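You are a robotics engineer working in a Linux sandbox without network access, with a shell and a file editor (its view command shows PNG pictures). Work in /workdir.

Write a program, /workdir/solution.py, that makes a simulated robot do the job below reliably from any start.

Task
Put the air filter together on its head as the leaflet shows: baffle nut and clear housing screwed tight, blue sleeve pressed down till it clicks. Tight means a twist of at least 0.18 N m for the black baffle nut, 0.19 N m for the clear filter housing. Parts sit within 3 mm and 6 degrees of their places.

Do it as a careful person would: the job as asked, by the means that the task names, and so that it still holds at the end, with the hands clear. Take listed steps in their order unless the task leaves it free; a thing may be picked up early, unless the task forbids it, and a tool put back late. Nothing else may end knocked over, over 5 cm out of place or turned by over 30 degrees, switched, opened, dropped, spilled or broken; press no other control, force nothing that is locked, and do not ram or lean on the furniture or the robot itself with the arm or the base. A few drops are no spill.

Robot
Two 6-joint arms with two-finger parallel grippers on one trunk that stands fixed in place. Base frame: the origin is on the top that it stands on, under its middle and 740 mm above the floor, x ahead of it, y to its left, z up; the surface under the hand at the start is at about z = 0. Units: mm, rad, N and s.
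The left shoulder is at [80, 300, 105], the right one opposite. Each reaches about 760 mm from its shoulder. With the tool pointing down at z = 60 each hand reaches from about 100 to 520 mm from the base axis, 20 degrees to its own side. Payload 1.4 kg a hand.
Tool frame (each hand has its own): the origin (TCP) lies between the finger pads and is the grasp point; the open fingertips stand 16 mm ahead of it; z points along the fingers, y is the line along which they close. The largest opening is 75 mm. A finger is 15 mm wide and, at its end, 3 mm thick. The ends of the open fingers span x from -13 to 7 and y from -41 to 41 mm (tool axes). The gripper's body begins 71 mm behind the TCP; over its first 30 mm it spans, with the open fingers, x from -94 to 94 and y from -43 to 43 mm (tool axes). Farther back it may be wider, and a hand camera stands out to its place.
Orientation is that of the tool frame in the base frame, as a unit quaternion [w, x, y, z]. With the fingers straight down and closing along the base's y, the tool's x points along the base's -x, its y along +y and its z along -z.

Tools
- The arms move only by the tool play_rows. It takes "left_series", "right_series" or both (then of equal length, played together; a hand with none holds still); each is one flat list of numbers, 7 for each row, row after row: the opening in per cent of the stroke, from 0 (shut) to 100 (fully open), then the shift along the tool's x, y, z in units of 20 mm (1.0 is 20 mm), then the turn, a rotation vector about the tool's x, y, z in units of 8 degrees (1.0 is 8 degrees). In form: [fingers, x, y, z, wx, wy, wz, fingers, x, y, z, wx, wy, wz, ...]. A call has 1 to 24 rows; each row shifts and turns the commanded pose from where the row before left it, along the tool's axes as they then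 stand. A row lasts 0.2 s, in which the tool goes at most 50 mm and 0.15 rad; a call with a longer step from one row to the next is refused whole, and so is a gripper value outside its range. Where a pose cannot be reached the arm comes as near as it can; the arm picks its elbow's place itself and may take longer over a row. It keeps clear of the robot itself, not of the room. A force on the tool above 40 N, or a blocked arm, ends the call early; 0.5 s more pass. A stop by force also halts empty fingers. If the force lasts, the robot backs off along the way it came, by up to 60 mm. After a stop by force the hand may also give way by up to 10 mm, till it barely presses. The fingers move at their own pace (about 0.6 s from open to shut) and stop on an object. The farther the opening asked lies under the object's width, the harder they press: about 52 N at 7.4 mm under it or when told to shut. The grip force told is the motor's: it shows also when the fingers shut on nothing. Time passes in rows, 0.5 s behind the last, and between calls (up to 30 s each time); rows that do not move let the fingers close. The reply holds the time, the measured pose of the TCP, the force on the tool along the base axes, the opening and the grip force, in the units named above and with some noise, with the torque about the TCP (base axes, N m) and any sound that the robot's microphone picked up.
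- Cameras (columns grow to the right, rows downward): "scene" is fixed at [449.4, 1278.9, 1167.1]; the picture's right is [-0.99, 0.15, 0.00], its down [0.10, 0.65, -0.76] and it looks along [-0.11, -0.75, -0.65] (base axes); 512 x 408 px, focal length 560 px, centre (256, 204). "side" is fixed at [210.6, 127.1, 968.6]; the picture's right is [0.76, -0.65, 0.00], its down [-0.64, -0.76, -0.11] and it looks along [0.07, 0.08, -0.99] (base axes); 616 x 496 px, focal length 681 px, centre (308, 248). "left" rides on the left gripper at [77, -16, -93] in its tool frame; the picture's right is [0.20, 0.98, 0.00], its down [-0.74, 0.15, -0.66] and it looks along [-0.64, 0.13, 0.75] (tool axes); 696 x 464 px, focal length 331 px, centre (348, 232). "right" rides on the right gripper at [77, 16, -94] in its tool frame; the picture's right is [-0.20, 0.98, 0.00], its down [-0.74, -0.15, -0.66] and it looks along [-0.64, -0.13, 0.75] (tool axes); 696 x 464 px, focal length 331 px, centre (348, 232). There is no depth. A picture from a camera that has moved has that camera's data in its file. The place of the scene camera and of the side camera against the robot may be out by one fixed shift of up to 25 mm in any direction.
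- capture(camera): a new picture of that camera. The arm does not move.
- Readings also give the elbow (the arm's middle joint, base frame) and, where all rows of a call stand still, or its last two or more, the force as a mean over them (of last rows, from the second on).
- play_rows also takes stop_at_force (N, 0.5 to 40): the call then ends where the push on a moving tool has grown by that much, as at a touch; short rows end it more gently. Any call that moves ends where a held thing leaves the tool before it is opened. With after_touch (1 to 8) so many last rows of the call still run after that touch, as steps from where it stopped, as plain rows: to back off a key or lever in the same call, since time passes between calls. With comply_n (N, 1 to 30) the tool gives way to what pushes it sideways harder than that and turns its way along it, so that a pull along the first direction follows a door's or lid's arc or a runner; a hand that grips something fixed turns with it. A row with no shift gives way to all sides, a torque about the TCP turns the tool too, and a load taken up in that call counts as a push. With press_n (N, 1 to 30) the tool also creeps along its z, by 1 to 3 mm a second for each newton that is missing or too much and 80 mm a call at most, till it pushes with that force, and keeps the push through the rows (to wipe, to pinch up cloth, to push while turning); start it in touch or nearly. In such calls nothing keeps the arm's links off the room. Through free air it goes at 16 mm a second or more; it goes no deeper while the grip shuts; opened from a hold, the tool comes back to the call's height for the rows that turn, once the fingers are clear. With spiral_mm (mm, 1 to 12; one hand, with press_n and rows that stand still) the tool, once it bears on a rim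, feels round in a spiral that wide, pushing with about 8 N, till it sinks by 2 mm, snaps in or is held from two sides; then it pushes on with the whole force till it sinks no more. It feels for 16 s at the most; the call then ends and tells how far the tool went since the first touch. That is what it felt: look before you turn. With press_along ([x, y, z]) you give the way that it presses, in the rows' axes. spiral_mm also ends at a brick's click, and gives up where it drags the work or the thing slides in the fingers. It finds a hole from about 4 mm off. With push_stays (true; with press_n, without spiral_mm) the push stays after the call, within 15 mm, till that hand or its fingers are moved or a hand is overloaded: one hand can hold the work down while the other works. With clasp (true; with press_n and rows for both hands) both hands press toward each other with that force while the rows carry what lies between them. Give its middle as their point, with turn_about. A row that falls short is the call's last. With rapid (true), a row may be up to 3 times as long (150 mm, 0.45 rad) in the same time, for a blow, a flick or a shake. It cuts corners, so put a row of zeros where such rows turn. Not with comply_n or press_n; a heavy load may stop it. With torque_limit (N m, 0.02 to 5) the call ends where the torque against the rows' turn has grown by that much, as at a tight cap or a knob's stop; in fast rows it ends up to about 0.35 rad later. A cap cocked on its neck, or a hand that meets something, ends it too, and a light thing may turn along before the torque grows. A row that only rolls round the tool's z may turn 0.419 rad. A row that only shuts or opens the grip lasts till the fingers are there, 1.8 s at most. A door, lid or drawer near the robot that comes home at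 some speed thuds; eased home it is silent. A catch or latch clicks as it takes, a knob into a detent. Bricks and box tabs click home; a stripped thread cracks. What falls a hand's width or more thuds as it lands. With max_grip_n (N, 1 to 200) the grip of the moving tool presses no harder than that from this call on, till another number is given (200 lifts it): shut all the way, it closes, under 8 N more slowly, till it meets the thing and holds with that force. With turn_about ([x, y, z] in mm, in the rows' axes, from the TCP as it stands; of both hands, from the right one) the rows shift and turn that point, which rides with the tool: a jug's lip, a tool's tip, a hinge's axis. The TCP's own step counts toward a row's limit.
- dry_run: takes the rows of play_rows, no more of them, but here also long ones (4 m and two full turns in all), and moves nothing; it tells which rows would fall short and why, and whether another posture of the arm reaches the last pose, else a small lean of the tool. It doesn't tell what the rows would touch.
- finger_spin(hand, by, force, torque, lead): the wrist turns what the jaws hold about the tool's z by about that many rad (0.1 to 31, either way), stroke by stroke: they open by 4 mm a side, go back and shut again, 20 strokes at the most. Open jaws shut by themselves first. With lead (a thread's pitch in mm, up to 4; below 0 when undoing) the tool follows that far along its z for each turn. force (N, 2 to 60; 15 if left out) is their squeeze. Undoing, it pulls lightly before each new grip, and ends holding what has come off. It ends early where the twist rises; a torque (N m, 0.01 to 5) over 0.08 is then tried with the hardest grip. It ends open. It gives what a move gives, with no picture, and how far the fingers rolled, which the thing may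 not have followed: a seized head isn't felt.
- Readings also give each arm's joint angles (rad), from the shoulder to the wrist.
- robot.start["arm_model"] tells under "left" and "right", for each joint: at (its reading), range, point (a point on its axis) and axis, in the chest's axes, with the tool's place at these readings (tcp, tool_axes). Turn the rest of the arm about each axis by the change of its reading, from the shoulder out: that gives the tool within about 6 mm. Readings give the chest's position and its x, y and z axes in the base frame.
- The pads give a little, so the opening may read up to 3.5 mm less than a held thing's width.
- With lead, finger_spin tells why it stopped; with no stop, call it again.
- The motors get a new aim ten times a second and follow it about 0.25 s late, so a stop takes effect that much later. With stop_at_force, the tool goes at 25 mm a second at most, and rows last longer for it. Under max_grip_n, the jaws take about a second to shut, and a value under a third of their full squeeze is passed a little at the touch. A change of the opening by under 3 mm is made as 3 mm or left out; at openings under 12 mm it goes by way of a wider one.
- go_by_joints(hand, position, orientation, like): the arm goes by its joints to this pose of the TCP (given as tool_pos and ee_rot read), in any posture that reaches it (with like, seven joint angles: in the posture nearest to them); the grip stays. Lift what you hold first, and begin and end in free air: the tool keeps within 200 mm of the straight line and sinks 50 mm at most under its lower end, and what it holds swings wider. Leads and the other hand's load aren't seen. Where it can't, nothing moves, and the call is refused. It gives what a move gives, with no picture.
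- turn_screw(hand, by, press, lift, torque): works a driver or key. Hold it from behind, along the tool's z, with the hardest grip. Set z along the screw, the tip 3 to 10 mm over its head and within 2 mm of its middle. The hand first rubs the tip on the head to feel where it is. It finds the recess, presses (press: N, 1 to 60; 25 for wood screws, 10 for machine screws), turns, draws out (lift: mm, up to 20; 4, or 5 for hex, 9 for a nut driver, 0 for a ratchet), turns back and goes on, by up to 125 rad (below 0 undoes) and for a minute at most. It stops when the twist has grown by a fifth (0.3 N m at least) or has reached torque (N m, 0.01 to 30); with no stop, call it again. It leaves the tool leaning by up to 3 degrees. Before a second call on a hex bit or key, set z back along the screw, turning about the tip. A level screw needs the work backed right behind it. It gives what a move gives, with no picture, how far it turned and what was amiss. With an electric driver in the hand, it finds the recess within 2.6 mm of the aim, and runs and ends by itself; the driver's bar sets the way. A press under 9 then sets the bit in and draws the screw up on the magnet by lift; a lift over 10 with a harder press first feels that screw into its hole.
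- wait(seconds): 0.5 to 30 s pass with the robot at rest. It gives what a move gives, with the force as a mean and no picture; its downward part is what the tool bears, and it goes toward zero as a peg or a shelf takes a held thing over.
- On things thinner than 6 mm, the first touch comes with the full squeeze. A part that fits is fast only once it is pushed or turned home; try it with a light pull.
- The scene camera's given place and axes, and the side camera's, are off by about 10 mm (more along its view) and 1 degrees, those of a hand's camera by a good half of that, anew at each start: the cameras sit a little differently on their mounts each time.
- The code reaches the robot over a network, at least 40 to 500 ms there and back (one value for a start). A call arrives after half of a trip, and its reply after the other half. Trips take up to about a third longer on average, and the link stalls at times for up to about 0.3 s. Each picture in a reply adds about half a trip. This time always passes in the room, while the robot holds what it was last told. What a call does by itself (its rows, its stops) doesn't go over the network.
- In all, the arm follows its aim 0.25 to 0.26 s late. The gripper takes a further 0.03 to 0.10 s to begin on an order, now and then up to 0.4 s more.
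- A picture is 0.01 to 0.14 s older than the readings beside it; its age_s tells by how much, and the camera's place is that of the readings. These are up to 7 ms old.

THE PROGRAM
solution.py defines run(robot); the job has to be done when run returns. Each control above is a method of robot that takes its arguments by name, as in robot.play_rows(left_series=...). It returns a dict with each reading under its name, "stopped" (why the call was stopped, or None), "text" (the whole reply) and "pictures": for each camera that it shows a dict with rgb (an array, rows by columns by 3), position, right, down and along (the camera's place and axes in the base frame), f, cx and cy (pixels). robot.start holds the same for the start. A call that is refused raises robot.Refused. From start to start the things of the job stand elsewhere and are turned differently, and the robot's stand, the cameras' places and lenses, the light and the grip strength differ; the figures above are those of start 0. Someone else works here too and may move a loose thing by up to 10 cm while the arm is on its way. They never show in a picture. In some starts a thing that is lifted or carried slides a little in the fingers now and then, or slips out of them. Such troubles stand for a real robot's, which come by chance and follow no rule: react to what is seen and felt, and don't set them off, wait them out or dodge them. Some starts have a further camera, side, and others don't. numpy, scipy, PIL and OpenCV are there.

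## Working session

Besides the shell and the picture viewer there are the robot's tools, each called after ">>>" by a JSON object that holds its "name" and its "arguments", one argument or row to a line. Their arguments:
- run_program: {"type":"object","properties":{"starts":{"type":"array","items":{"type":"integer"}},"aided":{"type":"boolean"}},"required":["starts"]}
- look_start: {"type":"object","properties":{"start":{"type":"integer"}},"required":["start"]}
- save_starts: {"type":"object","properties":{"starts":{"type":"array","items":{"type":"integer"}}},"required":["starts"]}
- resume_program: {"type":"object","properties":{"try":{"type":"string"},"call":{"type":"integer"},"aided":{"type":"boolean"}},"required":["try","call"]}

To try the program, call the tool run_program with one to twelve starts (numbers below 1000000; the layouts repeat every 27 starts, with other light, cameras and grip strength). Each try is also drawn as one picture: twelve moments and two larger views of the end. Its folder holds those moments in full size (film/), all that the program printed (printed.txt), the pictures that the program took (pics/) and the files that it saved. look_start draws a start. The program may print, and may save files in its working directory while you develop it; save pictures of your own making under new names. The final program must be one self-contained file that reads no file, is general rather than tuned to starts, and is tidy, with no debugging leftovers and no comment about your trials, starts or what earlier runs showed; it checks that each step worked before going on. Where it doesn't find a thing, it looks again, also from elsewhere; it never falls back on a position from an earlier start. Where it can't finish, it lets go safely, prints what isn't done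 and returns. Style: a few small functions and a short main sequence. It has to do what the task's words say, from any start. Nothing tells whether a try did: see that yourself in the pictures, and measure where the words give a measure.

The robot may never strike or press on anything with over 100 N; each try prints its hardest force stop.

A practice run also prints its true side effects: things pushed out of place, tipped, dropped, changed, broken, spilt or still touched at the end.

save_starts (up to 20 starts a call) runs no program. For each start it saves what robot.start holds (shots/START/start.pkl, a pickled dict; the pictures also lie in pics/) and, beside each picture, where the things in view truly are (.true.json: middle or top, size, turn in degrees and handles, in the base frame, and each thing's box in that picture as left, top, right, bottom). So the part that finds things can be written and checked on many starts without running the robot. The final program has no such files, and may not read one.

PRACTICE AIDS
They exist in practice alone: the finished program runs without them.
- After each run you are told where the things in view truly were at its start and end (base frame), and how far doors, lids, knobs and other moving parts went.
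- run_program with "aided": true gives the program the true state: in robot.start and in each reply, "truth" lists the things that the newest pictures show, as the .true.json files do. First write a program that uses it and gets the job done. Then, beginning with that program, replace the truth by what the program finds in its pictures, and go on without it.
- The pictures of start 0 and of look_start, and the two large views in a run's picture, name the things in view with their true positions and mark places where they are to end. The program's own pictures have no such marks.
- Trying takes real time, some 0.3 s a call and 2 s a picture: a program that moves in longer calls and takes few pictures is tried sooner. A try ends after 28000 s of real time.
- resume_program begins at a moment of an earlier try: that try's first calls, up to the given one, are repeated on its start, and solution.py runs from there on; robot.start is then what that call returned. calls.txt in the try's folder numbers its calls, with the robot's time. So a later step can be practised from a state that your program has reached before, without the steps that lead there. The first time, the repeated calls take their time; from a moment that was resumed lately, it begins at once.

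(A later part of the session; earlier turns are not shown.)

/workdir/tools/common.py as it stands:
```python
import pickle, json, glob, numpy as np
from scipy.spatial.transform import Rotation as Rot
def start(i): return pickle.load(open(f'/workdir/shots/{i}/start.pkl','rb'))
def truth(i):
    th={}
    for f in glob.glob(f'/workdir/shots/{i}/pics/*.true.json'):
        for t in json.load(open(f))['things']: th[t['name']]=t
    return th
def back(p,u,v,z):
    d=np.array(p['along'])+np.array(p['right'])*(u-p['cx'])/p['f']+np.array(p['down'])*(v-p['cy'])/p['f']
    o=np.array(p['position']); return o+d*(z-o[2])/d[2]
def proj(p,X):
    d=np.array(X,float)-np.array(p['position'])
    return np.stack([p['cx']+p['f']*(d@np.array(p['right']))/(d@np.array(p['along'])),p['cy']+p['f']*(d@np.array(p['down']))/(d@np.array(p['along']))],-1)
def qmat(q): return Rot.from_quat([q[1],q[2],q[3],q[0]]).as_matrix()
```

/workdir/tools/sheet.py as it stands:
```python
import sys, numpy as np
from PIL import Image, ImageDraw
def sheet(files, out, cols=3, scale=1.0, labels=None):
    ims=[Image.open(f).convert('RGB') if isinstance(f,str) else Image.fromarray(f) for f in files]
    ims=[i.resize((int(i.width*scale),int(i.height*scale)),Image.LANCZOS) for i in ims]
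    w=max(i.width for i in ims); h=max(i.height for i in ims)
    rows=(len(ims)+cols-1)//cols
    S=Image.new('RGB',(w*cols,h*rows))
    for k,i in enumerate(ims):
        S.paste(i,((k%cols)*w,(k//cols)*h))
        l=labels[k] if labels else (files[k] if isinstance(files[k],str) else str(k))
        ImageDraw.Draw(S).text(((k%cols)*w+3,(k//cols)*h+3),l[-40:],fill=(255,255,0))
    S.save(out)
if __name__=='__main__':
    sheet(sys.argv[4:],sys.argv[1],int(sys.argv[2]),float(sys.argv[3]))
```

```bash
cd /workdir; ls -R runs/004_start4 | head -40; cut -c1-400 runs/004_start4/printed.txt | head -70; head -5 runs/004_start4/calls.txt
```

```text
runs/004_start4:
calls.txt
film
film.png
pics
printed.txt
solution.py

runs/004_start4/film:
00_0s.png
01_6s.png
02_6s.png
03_11s.png
04_16s.png
05_16s.png
06_22s.png
07_22s.png
08_28s.png
09_34s.png
10_34s.png
11_34s.png

runs/004_start4/pics:
000_left.json
000_left.png
000_right.json
000_right.png
000_scene.json
000_scene.png
000_side.json
000_side.png
/workdir/runs/004_start4 ['.link', 'solution.py', 'printed.txt', 'pics'] ['Refused', 'start']
[{'name': 'white swirl ring', 'centre': [198.0, 98.0, 5.0], 'size': [34.0, 32.0, 10.0], 'yaw': 122.0, 'tilt': 0, 'foot_top_z': [0.0, 10.0]}, {'name': 'bronze filter element', 'centre': [430.0, 59.0, 16.0], 'size': [26.0, 25.0, 32.0], 'yaw': -104.0, 'tilt': 0, 'foot_top_z': [0.0, 32.0]}, {'name': 'black baffle nut', 'centre': [555.0, 453.0, 6.0], 'size': [32.0, 30.0, 12.0], 'yaw': -112.0, 'tilt': 0
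 0.0 [398.3, 297.5, 133.2] [0.001, -0.003, 1.0, -0.003] [-0.7, -0.7, -0.1] 75.1 [0.003, 0.436, 0.0, 1.26, 1.445, 1.566, 0.009] None ['scene', 'right', 'left', 'side']
zero 0.9 [398.3, 297.4, 133.2] [0.001, -0.003, 1.0, -0.003] [0.0, -0.1, -0.3] 75.1 [0.003, 0.436, 0.0, 1.26, 1.445, 1.566, 0.009] None []
zero 1.9 [398.2, 297.4, 133.2] [0.001, -0.003, 1.0, -0.003] [0.0, -0.6, 0.1] 75.1 [0.003, 0.436, 0.0, 1.26, 1.445, 1.566, 0.009] None []
zero 2.8 [398.2, 297.4, 133.2] [0.001, -0.003, 1.0, -0.003] [-0.5, -0.5, 0.5] 75.1 [0.003, 0.436, 0.0, 1.26, 1.445, 1.566, 0.009] None []
t: 2.8
left_tool_pos: [398.2, 297.4, 133.2]
left_ee_rot: [0.001, -0.003, 1.0, -0.003]
left_force: [-0.5, -0.5, 0.5]
left_mean force: [-0.14, -0.25, -0.08]
left_moment: [0.0, 0.04, 0.0]
left_opening: 75.1
left_finger_force: 0.1
left_joint angles: [0.003, 0.436, 0.0, 1.26, 1.445, 1.566, 0.009]
left_elbow: [191.0, 298.9, 344.0]
right_tool_pos: [305.9, -297.8, 131.1]
right_ee_rot: [-0.003, 0.002, 1.0, 0.002]
right_force: [-0.1, 0.4, 0.3]
right_mean force: [-0.1, -0.06, 0.32]
right_moment: [0.0, 0.02, -0.02]
right_opening: 75.1
right_finger_force: 0.1
right_joint angles: [0.005, 0.072, 0.0, 1.728, 1.347, 1.567, 0.01]
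right_elbow: [98.8, -300.0, 368.0]
left joints allow a turn about the tool's z of: [2.094, -2.094]
chest position: [-0.0, 0.0, 104.9]
chest axes: [[1.0, 0.0, 0.0], [0.0, 1.0, 0.0], [0.0, 0.0, 1.0]]
up100 4.0 [397.4, 298.0, 154.6] [0.003, -0.003, 1.0, -0.003] [-7.0, -0.8, -4.3] 75.1 [0.002, 0.443, 0.0, 1.162, 1.531, 1.566, 0.01] None []
zero 4.9 [397.6, 297.9, 154.8] [0.003, -0.003, 1.0, -0.003] [-4.2, 0.6, -3.0] 75.1 [0.002, 0.443, 0.0, 1.162, 1.531, 1.566, 0.009] None []
zero 5.9 [397.6, 297.9, 154.8] [0.003, -0.003, 1.0, -0.003] [-3.6, 0.1, -2.4] 75.1 [0.002, 0.443, 0.0, 1.162, 1.531, 1.566, 0.009] None []
x+1 6.8 [396.9, 297.6, 154.1] [0.002, -0.003, 1.0, -0.003] [1.1, -0.6, 1.0] 75.1 [0.003, 0.442, 0.0, 1.166, 1.531, 1.566, 0.01] None []
x+1 7.8 [396.0, 297.5, 153.5] [0.0, -0.003, 1.0, -0.003] [4.1, -0.7, 1.7] 75.1 [0.003, 0.442, 0.0, 1.169, 1.531, 1.566, 0.01] None []
x+1 8.9 [394.7, 297.9, 153.0] [-0.002, -0.003, 1.0, -0.003] [5.5, -0.2, 1.6] 75.1 [0.002, 0.438, 0.0, 1.178, 1.529, 1.566, 0.009] None []
x+1 10.0 [393.8, 297.4, 153.6] [-0.001, -0.003, 1.0, -0.003] [-3.7, 0.4, -2.2] 75.1 [0.003, 0.433, 0.0, 1.182, 1.529, 1.566, 0.01] None []
x+1 10.9 [392.8, 297.3, 153.0] [-0.002, -0.003, 1.0, -0.003] [4.9, -1.0, 1.6] 75.1 [0.003, 0.429, 0.0, 1.19, 1.525, 1.566, 0.01] None []
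x+1 11.9 [392.2, 297.0, 153.9] [0.0, -0.003, 1.0, -0.003] [5.3, -0.4, 2.0] 75.1 [0.005, 0.424, 0.0, 1.192, 1.525, 1.566, 0.01] None []
x+1 13.0 [390.8, 297.2, 153.4] [-0.002, -0.003, 1.0, -0.003] [5.7, -0.4, 1.8] 75.1 [0.005, 0.421, 0.0, 1.201, 1.524, 1.566, 0.01] None []
x+1 14.0 [389.7, 297.0, 153.9] [-0.002, -0.003, 1.0, -0.003] [4.4, 0.2, 2.6] 75.1 [0.005, 0.415, 0.0, 1.206, 1.522, 1.566, 0.01] None []
x-1 15.1 [389.9, 297.3, 153.8] [-0.001, -0.003, 1.0, -0.003] [1.1, 0.0, -0.5] 75.1 [0.003, 0.415, 0.0, 1.206, 1.522, 1.566, 0.01] None []
x-1 16.1 [390.9, 297.6, 154.1] [0.0, -0.003, 1.0, -0.003] [-3.4, -0.2, -1.8] 75.1 [0.003, 0.417, 0.0, 1.201, 1.522, 1.566, 0.009] None []
x-1 17.0 [392.7, 297.1, 154.7] [0.002, -0.003, 1.0, -0.002] [-5.2, 0.4, -2.1] 75.1 [0.005, 0.424, 0.0, 1.19, 1.524, 1.566, 0.01] None []
x-1 18.0 [393.8, 297.5, 155.0] [0.003, -0.003, 1.0, -0.002] [-4.5, 0.2, -2.6] 75.1 [0.003, 0.428, 0.0, 1.183, 1.525, 1.566, 0.01] None []
x-1 18.9 [395.2, 297.4, 154.9] [0.003, -0.003, 1.0, -0.003] [-4.1, -0.9, -2.3] 75.1 [0.003, 0.435, 0.0, 1.173, 1.529, 1.566, 0.01] None []
x-1 19.9 [395.4, 297.4, 154.4] [0.003, -0.003, 1.0, -0.003] [-3.8, -0.3, -0.8] 75.1 [0.003, 0.435, 0.0, 1.173, 1.529, 1.566, 0.01] None []
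x-1 20.9 [396.8, 297.6, 154.4] [0.003, -0.004, 1.0, -0.003] [1.1, -0.8, 1.9] 75.1 [0.003, 0.44, 0.0, 1.166, 1.531, 1.566, 0.01] None []
x-1 21.9 [397.6, 297.6, 153.9] [0.002, -0.004, 1.0, -0.003] [-4.6, -0.1, -3.0] 75.1 [0.003, 0.445, 0.0, 1.161, 1.531, 1.566, 0.01] None []
y+1 22.9 [397.7, 297.6, 153.9] [0.002, -0.004, 1.0, -0.003] [-3.9, 0.1, -2.8] 75.1 [0.003, 0.445, 0.0, 1.161, 1.531, 1.566, 0.01] None []
y+1 23.9 [397.7, 298.4, 154.1] [0.002, -0.004, 1.0, -0.003] [-2.8, -0.8, -2.1] 75.1 [0.002, 0.445, 0.0, 1.161, 1.531, 1.566, 0.009] None []
y+1 24.9 [398.7, 299.3, 154.5] [0.003, -0.005, 1.0, -0.003] [-0.2, -1.0, 0.5] 75.1 [-0.002, 0.449, 0.0, 1.154, 1.532, 1.566, 0.009] None []
y+1 25.9 [398.6, 300.4, 154.8] [0.003, -0.005, 1.0, -0.003] [-3.4, -0.8, -1.5] 75.1 [-0.005, 0.449, 0.0, 1.154, 1.534, 1.566, 0.005] None []
y+1 26.8 [398.5, 301.8, 154.6] [0.003, -0.005, 1.0, -0.003] [0.1, -0.2, 0.8] 75.1 [-0.009, 0.449, 0.0, 1.154, 1.534, 1.566, 0.002] None []
y+1 27.8 [398.4, 302.1, 154.9] [0.003, -0.005, 1.0, -0.003] [-4.3, -1.0, -2.8] 75.1 [-0.009, 0.449, 0.0, 1.152, 1.536, 1.566, 0.002] None []
z+1 28.7 [398.4, 302.3, 154.9] [0.003, -0.005, 1.0, -0.003] [0.1, -0.9, 0.6] 75.1 [-0.01, 0.449, 0.0, 1.154, 1.534, 1.566, 0.0] None []
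z+1 29.7 [397.3, 302.0, 152.3] [-0.001, -0.004, 1.0, -0.002] [3.4, 0.3, 2.6] 75.1 [-0.009, 0.449, 0.0, 1.164, 1.531, 1.566, 0.0] None []
z+1 30.7 [397.5, 302.6, 151.6] [-0.001, -0.004, 1.0, -0.002] [2.8, -0.8, 2.0] 75.1 [-0.01, 0.449, 0.0, 1.168, 1.527, 1.566, -0.002] None []
z+1 31.7 [397.3, 302.5, 150.3] [-0.002, -0.004, 1.0, -0.002] [4.1, -0.1, 1.1] 75.1 [-0.009, 0.447, 0.0, 1.176, 1.522, 1.566, 0.0] None []
z+1 32.7 [397.5, 302.1, 148.9] [-0.001, -0.004, 1.0, -0.002] [3.6, -0.3, 2.4] 75.1 [-0.009, 0.447, 0.0, 1.18, 1.517, 1.566, 0.0] None []
z+1 33.7 [397.8, 302.8, 147.8] [-0.001, -0.004, 1.0, -0.002] [4.7, -0.1, 2.1] 75.1 [-0.01, 0.447, 0.0, 1.185, 1.511, 1.566, -0.002] None []
{'stopped': None, 'text': 'left hand would fall short: row 1 (row 1: joint 4 at its end (1 is at the shoulder); short by 381.0 mm and 0.0 rad; no clear posture reaches the last pose from here)', 'left hand would fall short': 'row 1 (row 1: joint 4 at its end (1 is at the shoulder); short by 381.0 mm and 0.0 rad; no clear posture reaches the last pose from here)', 'truth': [{'name': 'white swirl ri
refused it found no way there; nothing moved
Traceback (most recent call last):
  File "solution.py", line 37, in run
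    r=go(H+[0,0,220],-30,0); print(r['text'])
                                   ~^^^^^^^^
TypeError: 'NoneType' object is not subscriptable
1 0.9 s play_rows
2 1.9 s play_rows
3 2.8 s play_rows
4 4.0 s play_rows
5 4.9 s play_rows
```

```bash
cd /workdir; mkdir -p src; cat > src/kin.py <<'E'
import numpy as np
from scipy.spatial.transform import Rotation as Rot
np.set_printoptions(precision=2,suppress=True,linewidth=170)
DOWN=np.diag([-1.,1,-1])
def qmat(q): return Rot.from_quat([q[1],q[2],q[3],q[0]]).as_matrix()
def mq(R):
    q=Rot.from_matrix(R).as_quat(); return [float(q[3]),float(q[0]),float(q[1]),float(q[2])]
def rv(v): return Rot.from_rotvec(v).as_matrix()
def logr(R): return Rot.from_matrix(R).as_rotvec()
def rx(a): return rv([a,0,0])
def ry(a): return rv([0,a,0])
def rz(a): return rv([0,0,a])
D=np.pi/180
BASE={'left':np.array([60.,300,105]),'right':np.array([60.,-300,105])}
LIM=np.array([[-2.58,2.58],[-1.535,2.059],[0.035,3.054],[-1.535,1.535],[0.035,3.106],[-2.059,2.059]])
L1,L2,L3,TX,TZ,KINK=264.0,252.3,74.0,44.0,166.2,0.2402
def fk(hand,q):
    """q in left-hand sign convention for both hands"""
    Rb=rz(-q[0]); a=q[1]; b=a+q[2]-KINK; c=a+q[2]+q[3]
    e=np.array([20+L1*np.sin(a),0,L1*np.cos(a)]); w4=e+L2*np.array([np.sin(b),0,np.cos(b)]); w=w4+L3*np.array([np.sin(c),0,np.cos(c)])
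    R=Rb@ry(c)@rx(-(q[4]-np.pi/2))@rz(-q[5])
    return BASE[hand]+Rb@w+R@[TX,0,TZ],R
def ik(hand,p,R):
    w=p-R@[TX,0,TZ]-BASE[hand]; az=np.arctan2(w[1],w[0]); M=rz(-az)@R
    c=np.arctan2(M[0,2],M[2,2])%(2*np.pi); s=np.arcsin(np.clip(M[1,2],-1,1)); roll=np.arctan2(M[1,0],M[1,1])
    r=np.hypot(w[0],w[1])-20-L3*np.sin(c); z=w[2]-L3*np.cos(c); d=np.hypot(r,z)
    if d>=L1+L2 or d<=abs(L1-L2): return None
    a=np.arctan2(r,z)-np.arccos((L1**2+d*d-L2**2)/(2*L1*d)); k=np.pi-np.arccos((L1**2+L2**2-d*d)/(2*L1*L2))+KINK
    return np.array([-az,a,k,c-a-k,s+np.pi/2,-roll])
def margin(q): return -1 if q is None else min((q-LIM[:,0]).min(),(LIM[:,1]-q).min())
def joints(r,hand):
    q=np.array(r[hand+'_joint angles'])[[0,1,3,4,5,6]]
    if hand=='right': q=q*[-1,1,1,1,-1,-1]+[0,0,0,0,np.pi,0]
    return q
E
cat > /tmp/a.py <<'E'
import sys; sys.path[:0]=['tools','src']
from common import *; from kin import *
for i in (0,5,2,9):
    s=start(i)
    for h in ('left','right'):
        q=joints(s,h); p,R=fk(h,q); Rt=qmat(s[h+'_ee_rot']); pt=np.array(s[h+'_tool_pos'])
        m=s['arm_model'][h]
        print(h,p-pt,logr(R.T@Rt)/D,(ik(h,pt,Rt)-q)/D, np.array(m['tool_axes'])@(np.array(m['tcp'])-m['point'][6]))
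# max height by radius and tilt
for tilt in (0,5,10,15,20,30,45):
    row=[]
    for r in range(150,700,50):
        zs=[z for z in range(0,420,2) if margin(ik('left',np.array([60+r,300,z]),ry(-tilt*D)@DOWN))>0.02]
        row.append((r,zs[0],zs[-1]) if zs else None)
    print(tilt,row)
E
python3 /tmp/a.py
```

```text
left [0.03 0.36 0.16] [ 0.01 -0.02 -0.  ] [ 0.05 -0.03  0.08 -0.07 -0.01  0.05] [ 44.04   0.02 130.93]
right [0.34 0.11 0.27] [ 0.12  0.08 -0.06] [-0.05  0.01  0.06  0.03 -0.1   0.01] [ 44.02  -0.   131.07]
left [0.01 0.39 0.16] [0.07 0.03 0.11] [ 0.04  0.03  0.    0.   -0.07 -0.07] [ 43.95  -0.   131.02]
right [ 0.06 -0.17 -0.18] [-0.05 -0.    0.06] [ 0.   -0.02 -0.02  0.02  0.05 -0.05] [ 44.02   0.02 131.03]
left [ 0.2  -0.09 -0.15] [ 0.07  0.09 -0.  ] [-0.04  0.05 -0.09  0.13 -0.07 -0.04] [ 43.93  -0.06 131.03]
right [-0.01  0.13 -0.26] [ 0.01  0.01 -0.03] [ 0.02  0.02 -0.09  0.07  0.    0.05] [ 44.04  -0.04 130.93]
left [ 0.27  0.12 -0.43] [ 0.07 -0.03  0.  ] [-0.01 -0.08  0.02  0.04 -0.07 -0.01] [ 44.02   0.01 130.97]
right [ 0.12 -0.16 -0.31] [ 0.04 -0.03  0.11] [-0.04 -0.05 -0.03  0.05 -0.04 -0.15] [ 43.97  -0.01 130.98]
0 [(150, 0, 164), (200, 0, 172), (250, 0, 172), (300, 0, 162), (350, 0, 142), (400, 0, 106), (450, 0, 46), None, None, None, None]
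5 [(150, 0, 176), (200, 0, 190), (250, 0, 192), (300, 0, 186), (350, 0, 168), (400, 0, 138), (450, 0, 88), None, None, None, None]
10 [(150, 0, 190), (200, 0, 206), (250, 0, 212), (300, 0, 208), (350, 0, 194), (400, 0, 168), (450, 0, 126), (500, 0, 46), None, None, None]
15 [(150, 0, 206), (200, 0, 224), (250, 0, 232), (300, 0, 232), (350, 0, 220), (400, 0, 198), (450, 0, 160), (500, 0, 94), None, None, None]
20 [(150, 0, 222), (200, 0, 244), (250, 0, 254), (300, 0, 254), (350, 0, 246), (400, 0, 226), (450, 0, 192), (500, 0, 134), (550, 0, 28), None, None]
30 [(150, 0, 260), (200, 0, 284), (250, 0, 298), (300, 0, 302), (350, 0, 296), (400, 0, 280), (450, 0, 250), (500, 0, 202), (550, 0, 130), (600, 0, 10), None]
45 [(150, 0, 328), (200, 0, 354), (250, 0, 370), (300, 0, 376), (350, 0, 370), (400, 0, 356), (450, 0, 330), (500, 0, 290), (550, 0, 240), (600, 0, 172), (650, 0, 62)]
```

```bash
cd /workdir; cat > src/dev.py <<'E'
import pickle, os
class Arm:
    def __init__(s,robot,hand):
        s.robot,s.hand=robot,hand; s.r=robot.start; s.grip=100; s.n=0; s.log=[]
    @property
    def p(s): return np.array(s.r[s.hand+'_tool_pos'])
    @property
    def R(s): return qmat(s.r[s.hand+'_ee_rot'])
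    @property
    def q(s): return joints(s.r,s.hand)
    @property
    def opening(s): return s.r[s.hand+'_opening']
    def show(s,l=''):
        r=s.r;h=s.hand
        print(f'{l:10s} t={r["t"]:.1f}',s.p,'rot',logr(s.R@DOWN.T)/D,'F',r[h+'_force'],'M',r[h+'_moment'],'op',r[h+'_opening'],r[h+'_finger_force'],r['stopped'] or '',{k:v for k,v in r.items() if 'sound' in k or 'heard' in k} or '')
    def rows(s,rows,**kw):
        for i in range(0,len(rows),24):
            s.r=s.robot.play_rows(**{s.hand+'_series':[float(x) for r in rows[i:i+24] for x in r]},**kw)
            if s.r['stopped']: break
        return s.r
    def path(s,poses,start=None,**kw):
        p,R=start or (s.p,s.R); rows=[]
        for p2,R2 in poses:
            rows.append([s.grip,*(R.T@(p2-p)/20),*(logr(R.T@R2)/(8*D))]); p,R=p2,R2
        return s.rows(rows,**kw)
    def line(s,p,R=None,step=25,**kw):
        p0,R0=s.p,s.R; R=R0 if R is None else R; w=logr(R0.T@R); p=np.array(p,float)
        n=int(max(np.linalg.norm(p-p0)/step,np.linalg.norm(w)/0.12))+1
        return s.path([(p0+(p-p0)*k/n,R0@rv(w*k/n)) for k in range(1,n+1)],**kw)
    def go(s,p,R,fix=1):
        q0=ik(s.hand,s.p,s.R); q1=ik(s.hand,np.array(p,float),R)
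        if margin(q1)<0.01: print('unreachable',p,q1); return False
        P=[fk(s.hand,q0+(q1-q0)*k/20) for k in range(21)]
        n=int(max(max(np.linalg.norm(a[0]-b[0]) for a,b in zip(P,P[1:]))*20/35,max(np.linalg.norm(logr(a[1].T@b[1])) for a,b in zip(P,P[1:]))*20/0.13))+1
        s.path([fk(s.hand,q0+(q1-q0)*k/n) for k in range(1,n+1)])
        for k in range(fix): s.line(p,R)
        return True
    def set_grip(s,mm,**kw):
        s.grip=mm/0.75; return s.rows([[s.grip,0,0,0,0,0,0]],**kw)
    def snap(s,cam=None,tag=''):
        r=s.robot.capture(camera=cam or s.hand); pic=r['pictures'][cam or s.hand]
        s.log.append(dict(tag=tag,cam=cam or s.hand,pic=pic,r={k:v for k,v in s.r.items() if k!='pictures'},truth=r.get('truth')))
        pickle.dump(s.log[-1],open(f'snap_{s.hand}_{len(s.log)-1:03d}.pkl','wb'))
        return pic
def ori(hand,p,tilt,roll,side=0):
    az=np.arctan2(p[1]-BASE[hand][1],p[0]-BASE[hand][0])
    return rz(az)@ry(-tilt*D)@rx(side*D)@DOWN@rz(roll*D)
E
cat > /tmp/main.py <<'E'
def run(robot):
    a=Arm(robot,'left'); H=np.array([357,176,0.])
    def view(p,tilt,roll,side=0):
        p=np.array(p,float); R=ori('left',p,tilt,roll,side)
        if a.go(p,R,0):
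            print('   err',a.p-p,logr(a.R@R.T)/D); a.line(p,R); print('   err',a.p-p,logr(a.R@R.T)/D); a.show(); a.snap()
    view([400,290,220],25,0)
    for o in (75,60,45,30,15,0):
        a.set_grip(o); a.show(); a.snap()
    a.set_grip(75)
    view(H+[-60,25,160],0,0)
    view(H+[-30,12,145],0,0)
    view(H+[-60,25,110],25,0)
    view(H+[-75,30,80],45,0)
    view(H+[-60,25,200],25,0)
    view(H+[-30,12,200],20,60)
    view(H+[-30,12,200],20,-60)
    view(H+[-30,12,200],20,110)
    view(H+[-30,12,200],20,-110)
    view([420,60,230],30,20)
    view([450,130,200],30,20)
    view([380,-40,230],30,20)
    view([420,130,170],20,20)
    view([340,-30,170],20,20)
    view([200,10,110],0,0)
    view([190,60,80],0,0)
    view([190,130,60],0,0)
E
cat src/kin.py src/dev.py /tmp/main.py > solution.py
```

```text
(no output)
```

>>> {"name": "run_program", "arguments": {
  "starts": [4],
  "aided": true
}}

```text
start 4: the program ran to its end; ended at 81 s after 68 calls; force stops 0; side effects: none; picture: runs/005_start4/film.png
truly, at the start (base frame, mm): white swirl ring middle [198.0, 98.0, 5.0], turned 122.0 degrees; bronze filter element middle [430.0, 59.0, 16.0], turned -104.0 degrees; black baffle nut middle [555.0, 453.0, 6.0], turned -112.0 degrees; clear filter housing middle [194.0, -35.0, 23.0], turned -14.0 degrees; blue guard sleeve middle [247.0, 217.0, 31.0], turned 134.0 degrees; filter leaflet middle [584.0, -23.0, 133.0], turned -133.0 degrees
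truly, at the end (base frame, mm): white swirl ring middle [198.0, 98.0, 5.0], turned 122.0 degrees; bronze filter element middle [430.0, 59.0, 16.0], turned -104.0 degrees; black baffle nut middle [555.0, 453.0, 6.0], turned -112.0 degrees; clear filter housing middle [194.0, -35.0, 23.0], turned -14.0 degrees; blue guard sleeve middle [234.0, 183.0, 31.0], turned 130.0 degrees; filter leaflet middle [584.0, -23.0, 133.0], turned -133.0 degrees
5] op 74.5 0.0  
   err [ 0.  -1.8 -0.1] [-0.64  0.3   0.29]
   err [-0.3  0.3 -1.5] [-0.01  0.24 -0.02]
           t=32.1 [326.7 188.3 198.5] rot [  6.79 -20.5  -81.87] F [3.3, -1.3, 1.2] M [-0.02, 0.01, 0.02] op 74.5 0.2  
   err [0.2 2.6 1. ] [ 0.88 -0.23 -0.66]
   err [-0.3 -0.1 -0.3] [0.14 0.13 0.3 ]
           t=37.7 [326.7 187.9 199.7] rot [-13.24 -15.24  37.15] F [2.9, -0.5, 2.9] M [0.02, -0.02, -0.02] op 74.5 0.0  
   err [ 0.4 -1.9  0.4] [-1.05  0.1   0.55]
   err [ 0.7  0.  -0.2] [-0.29 -0.2  -0.34]
           t=44.5 [327.7 188.  199.8] rot [  17.46  -18.77 -131.37] F [0.4, -1.3, 1.1] M [-0.07, 0.01, 0.03] op 74.5 0.1  
   err [-1.3  1.4 -1. ] [ 0.92  0.09 -0.31]
   err [-0.6  0.3 -0.4] [ 0.3   0.05 -0.08]
           t=53.4 [326.4 188.3 199.6] rot [-19.93  -9.01  86.18] F [-3.7, 0.3, -2.5] M [0.04, 0.02, -0.03] op 74.5 0.0  
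   err [ 0.3 -0.5  3.3] [-0.93  0.09  0.55]
   err [-0.6 -0.1 -1.2] [0.   0.14 0.17]
           t=59.4 [419.4  59.9 228.8] rot [ -3.72 -30.75 -52.25] F [3.9, -3.1, 4.0] M [-0.06, 0.06, 0.01] op 74.5 0.0  
   err [ 0.5  0.8 -0.1] [ 0.52 -0.01 -0.47]
   err [0.9 0.2 0.8] [ 0.14 -0.1  -0.18]
           t=62.1 [450.9 130.2 200.8] rot [ -0.83 -30.76 -42.75] F [-3.9, 1.2, -1.9] M [0.01, -0.02, -0.06] op 74.5 0.0  
   err [ 1.1 -1.6  1.2] [-0.46 -0.42  0.08]
   err [ 0.1 -0.3  0.1] [-0.16 -0.06 -0.14]
           t=65.4 [380.1 -40.3 230.1] rot [ -7.48 -31.02 -65.23] F [-3.7, 5.2, -4.5] M [-0.01, -0.05, -0.01] op 74.5 0.1  
   err [-1.6  3.3 -1.1] [0.53 0.46 0.21]
   err [0.6 0.8 0.8] [-0.   -0.2   0.24]
           t=68.8 [420.6 130.8 170.8] rot [ -0.83 -20.69 -44.58] F [-3.6, 2.5, -2.6] M [0.04, -0.03, 0.0] op 74.5 0.0  
   err [-0.3 -0.8  1.6] [-0.63 -0.15  0.09]
   err [-0.2 -1.1  0.1] [ 0.01  0.11 -0.06]
           t=72.2 [339.8 -31.1 170.1] rot [ -5.51 -20.47 -69.  ] F [-2.6, 4.0, -3.0] M [-0.05, 0.03, -0.02] op 74.5 0.1  
   err [1.6 1.5 1.2] [ 0.55 -0.21 -0.29]
   err [-0.2  0.5 -0.4] [ 0.22  0.13 -0.04]
           t=75.4 [199.8  10.5 109.6] rot [  0.12   0.24 -64.27] F [0.1, 0.0, -0.3] M [-0.01, -0.02, -0.06] op 74.5 0.0  
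   err [ 0.4 -1.5  0.2] [-0.2   0.12 -0.04]
   err [-0.5 -0.5  0. ] [-0.1   0.06 -0.19]
           t=78.0 [189.5  59.5  80. ] rot [ -0.12   0.   -61.75] F [1.2, -3.7, 0.2] M [-0.02, 0.03, -0.02] op 74.5 0.0  
   err [-2.4  0.8 -0.5] [ 0.05  0.1  -0.13]
   err [0.1 0.3 0.3] [0.   0.   0.39]
           t=80.8 [190.1 130.3  60.3] rot [  0.     0.   -52.21] F [-2.1, 3.0, -1.6] M [0.01, 0.0, 0.01] op 74.5 0.1
```

```bash
cd /workdir; ls runs/005_start4/pics | grep left.png | tr '\n' ' '; F=($(ls runs/005_start4/pics/*left.png)); python3 tools/sheet.py view/a.png 3 0.95 ${F[@]:8:9};  python3 tools/sheet.py view/b.png 3 0.95 ${F[@]:17:8} ${F[7]}
```

```text
000_left.png 003_left.png 005_left.png 008_left.png 010_left.png 012_left.png 014_left.png 017_left.png 022_left.png 025_left.png 029_left.png 032_left.png 036_left.png 039_left.png 044_left.png 048_left.png 053_left.png 057_left.png 060_left.png 064_left.png 067_left.png 071_left.png 074_left.png 078_left.png 081_left.png 
```

View /workdir/view/a.png

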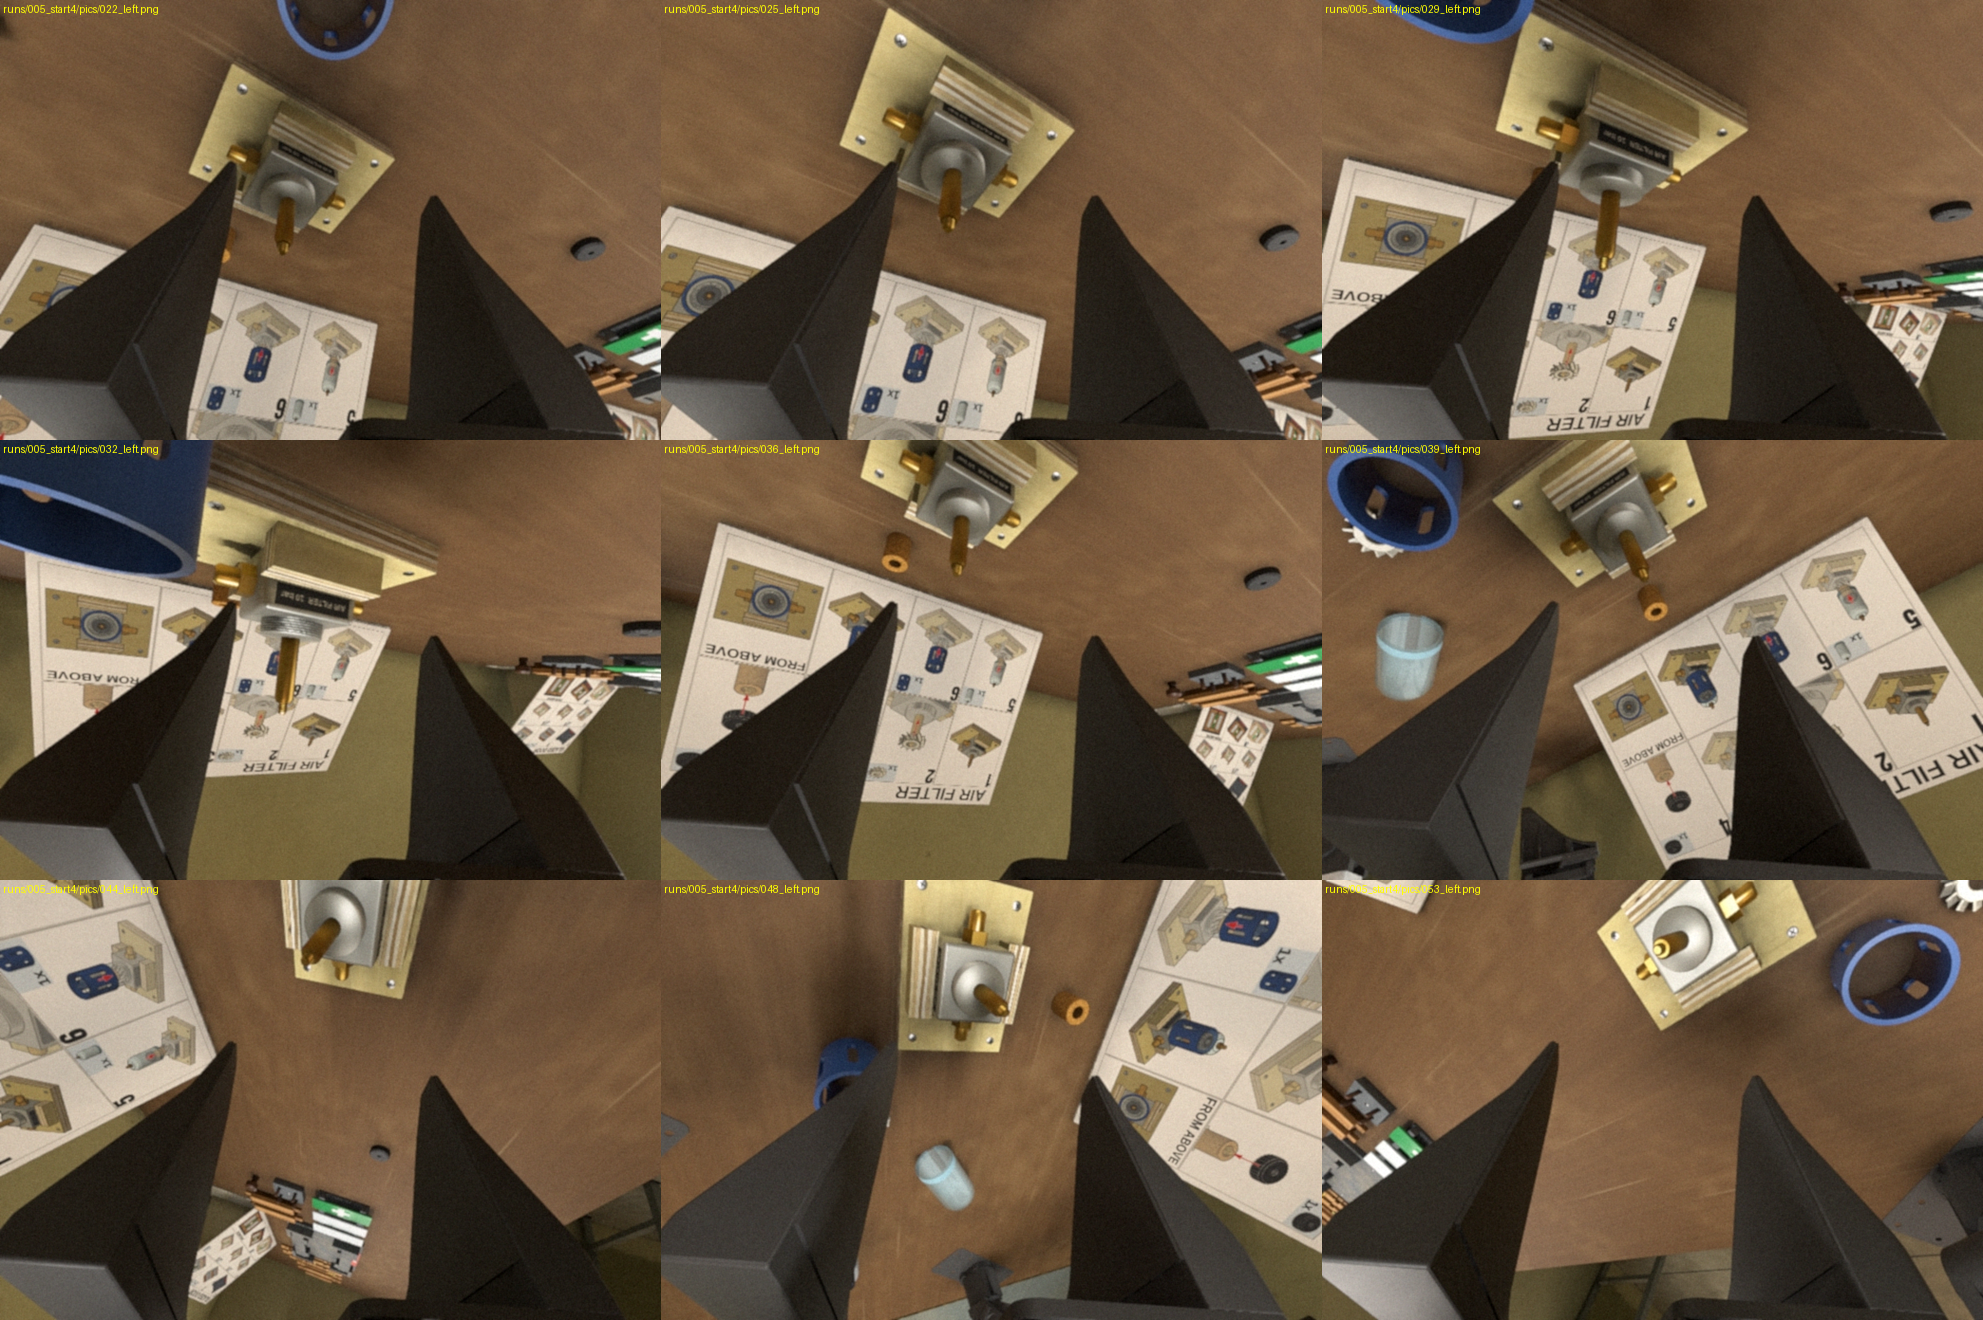

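View /workdir/view/b.png

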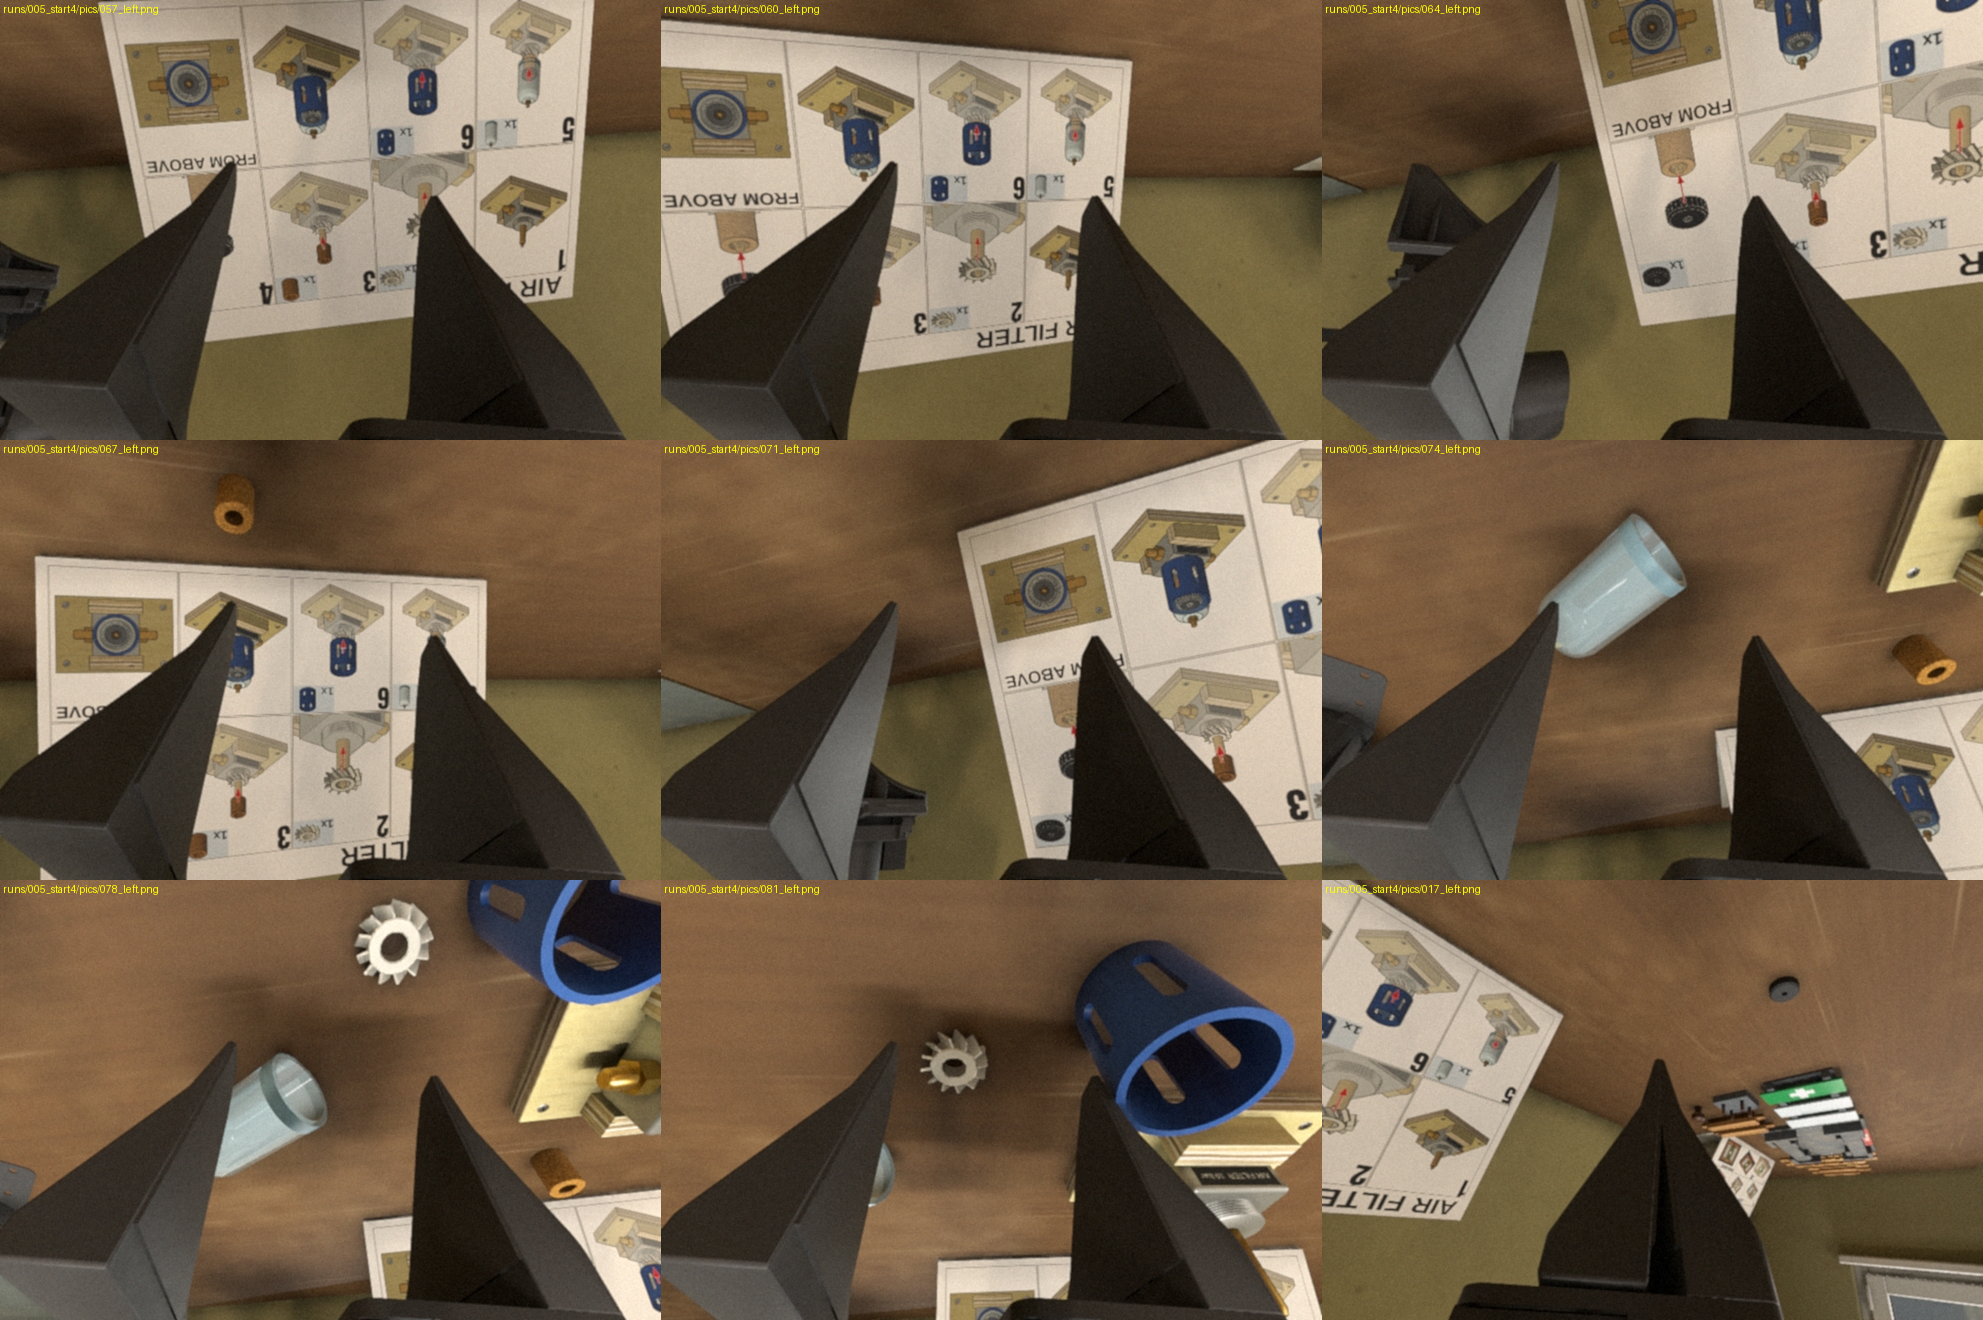

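```bash
cd /workdir; cat > tools/zoom.py <<'E'
import sys, numpy as np
from PIL import Image, ImageDraw
def zoom(f,box,k,grid=True,marks=()):
    im=(Image.open(f) if isinstance(f,str) else Image.fromarray(f)).convert('RGB').crop(box); im=im.resize((im.width*k,im.height*k),Image.BICUBIC)
    d=ImageDraw.Draw(im)
    if grid:
        for x in range((box[0]//10+1)*10,box[2],10):
            X=(x-box[0]+.5)*k; d.line([X,0,X,5],fill='yellow')
            if x%20==0: d.text((X-8,7),str(x),fill='yellow')
        for y in range((box[1]//10+1)*10,box[3],10):
            Y=(y-box[1]+.5)*k; d.line([0,Y,5,Y],fill='yellow')
            if y%20==0: d.text((7,Y-5),str(y),fill='yellow')
    for m in marks:
        X,Y=(m[0]-box[0]+.5)*k,(m[1]-box[1]+.5)*k; d.ellipse([X-1,Y-1,X+1,Y+1],fill=m[2] if len(m)>2 else 'red')
    return np.array(im)
E
cat > /tmp/a.py <<'E'
import sys; sys.path[:0]=['tools','src']
from zoom import *; from sheet import sheet
P='runs/005_start4/pics/%03d_left.png'
ims=[zoom(P%32,(200,90,400,300),4),zoom(P%29,(200,90,400,300),4),zoom(P%25,(200,60,400,270),4),zoom(P%60,(130,50,400,310),3)[::-1,::-1]]
sheet(ims,'view/a.png',2,1)
E
python3 /tmp/a.py
```

```text
(no output)
```

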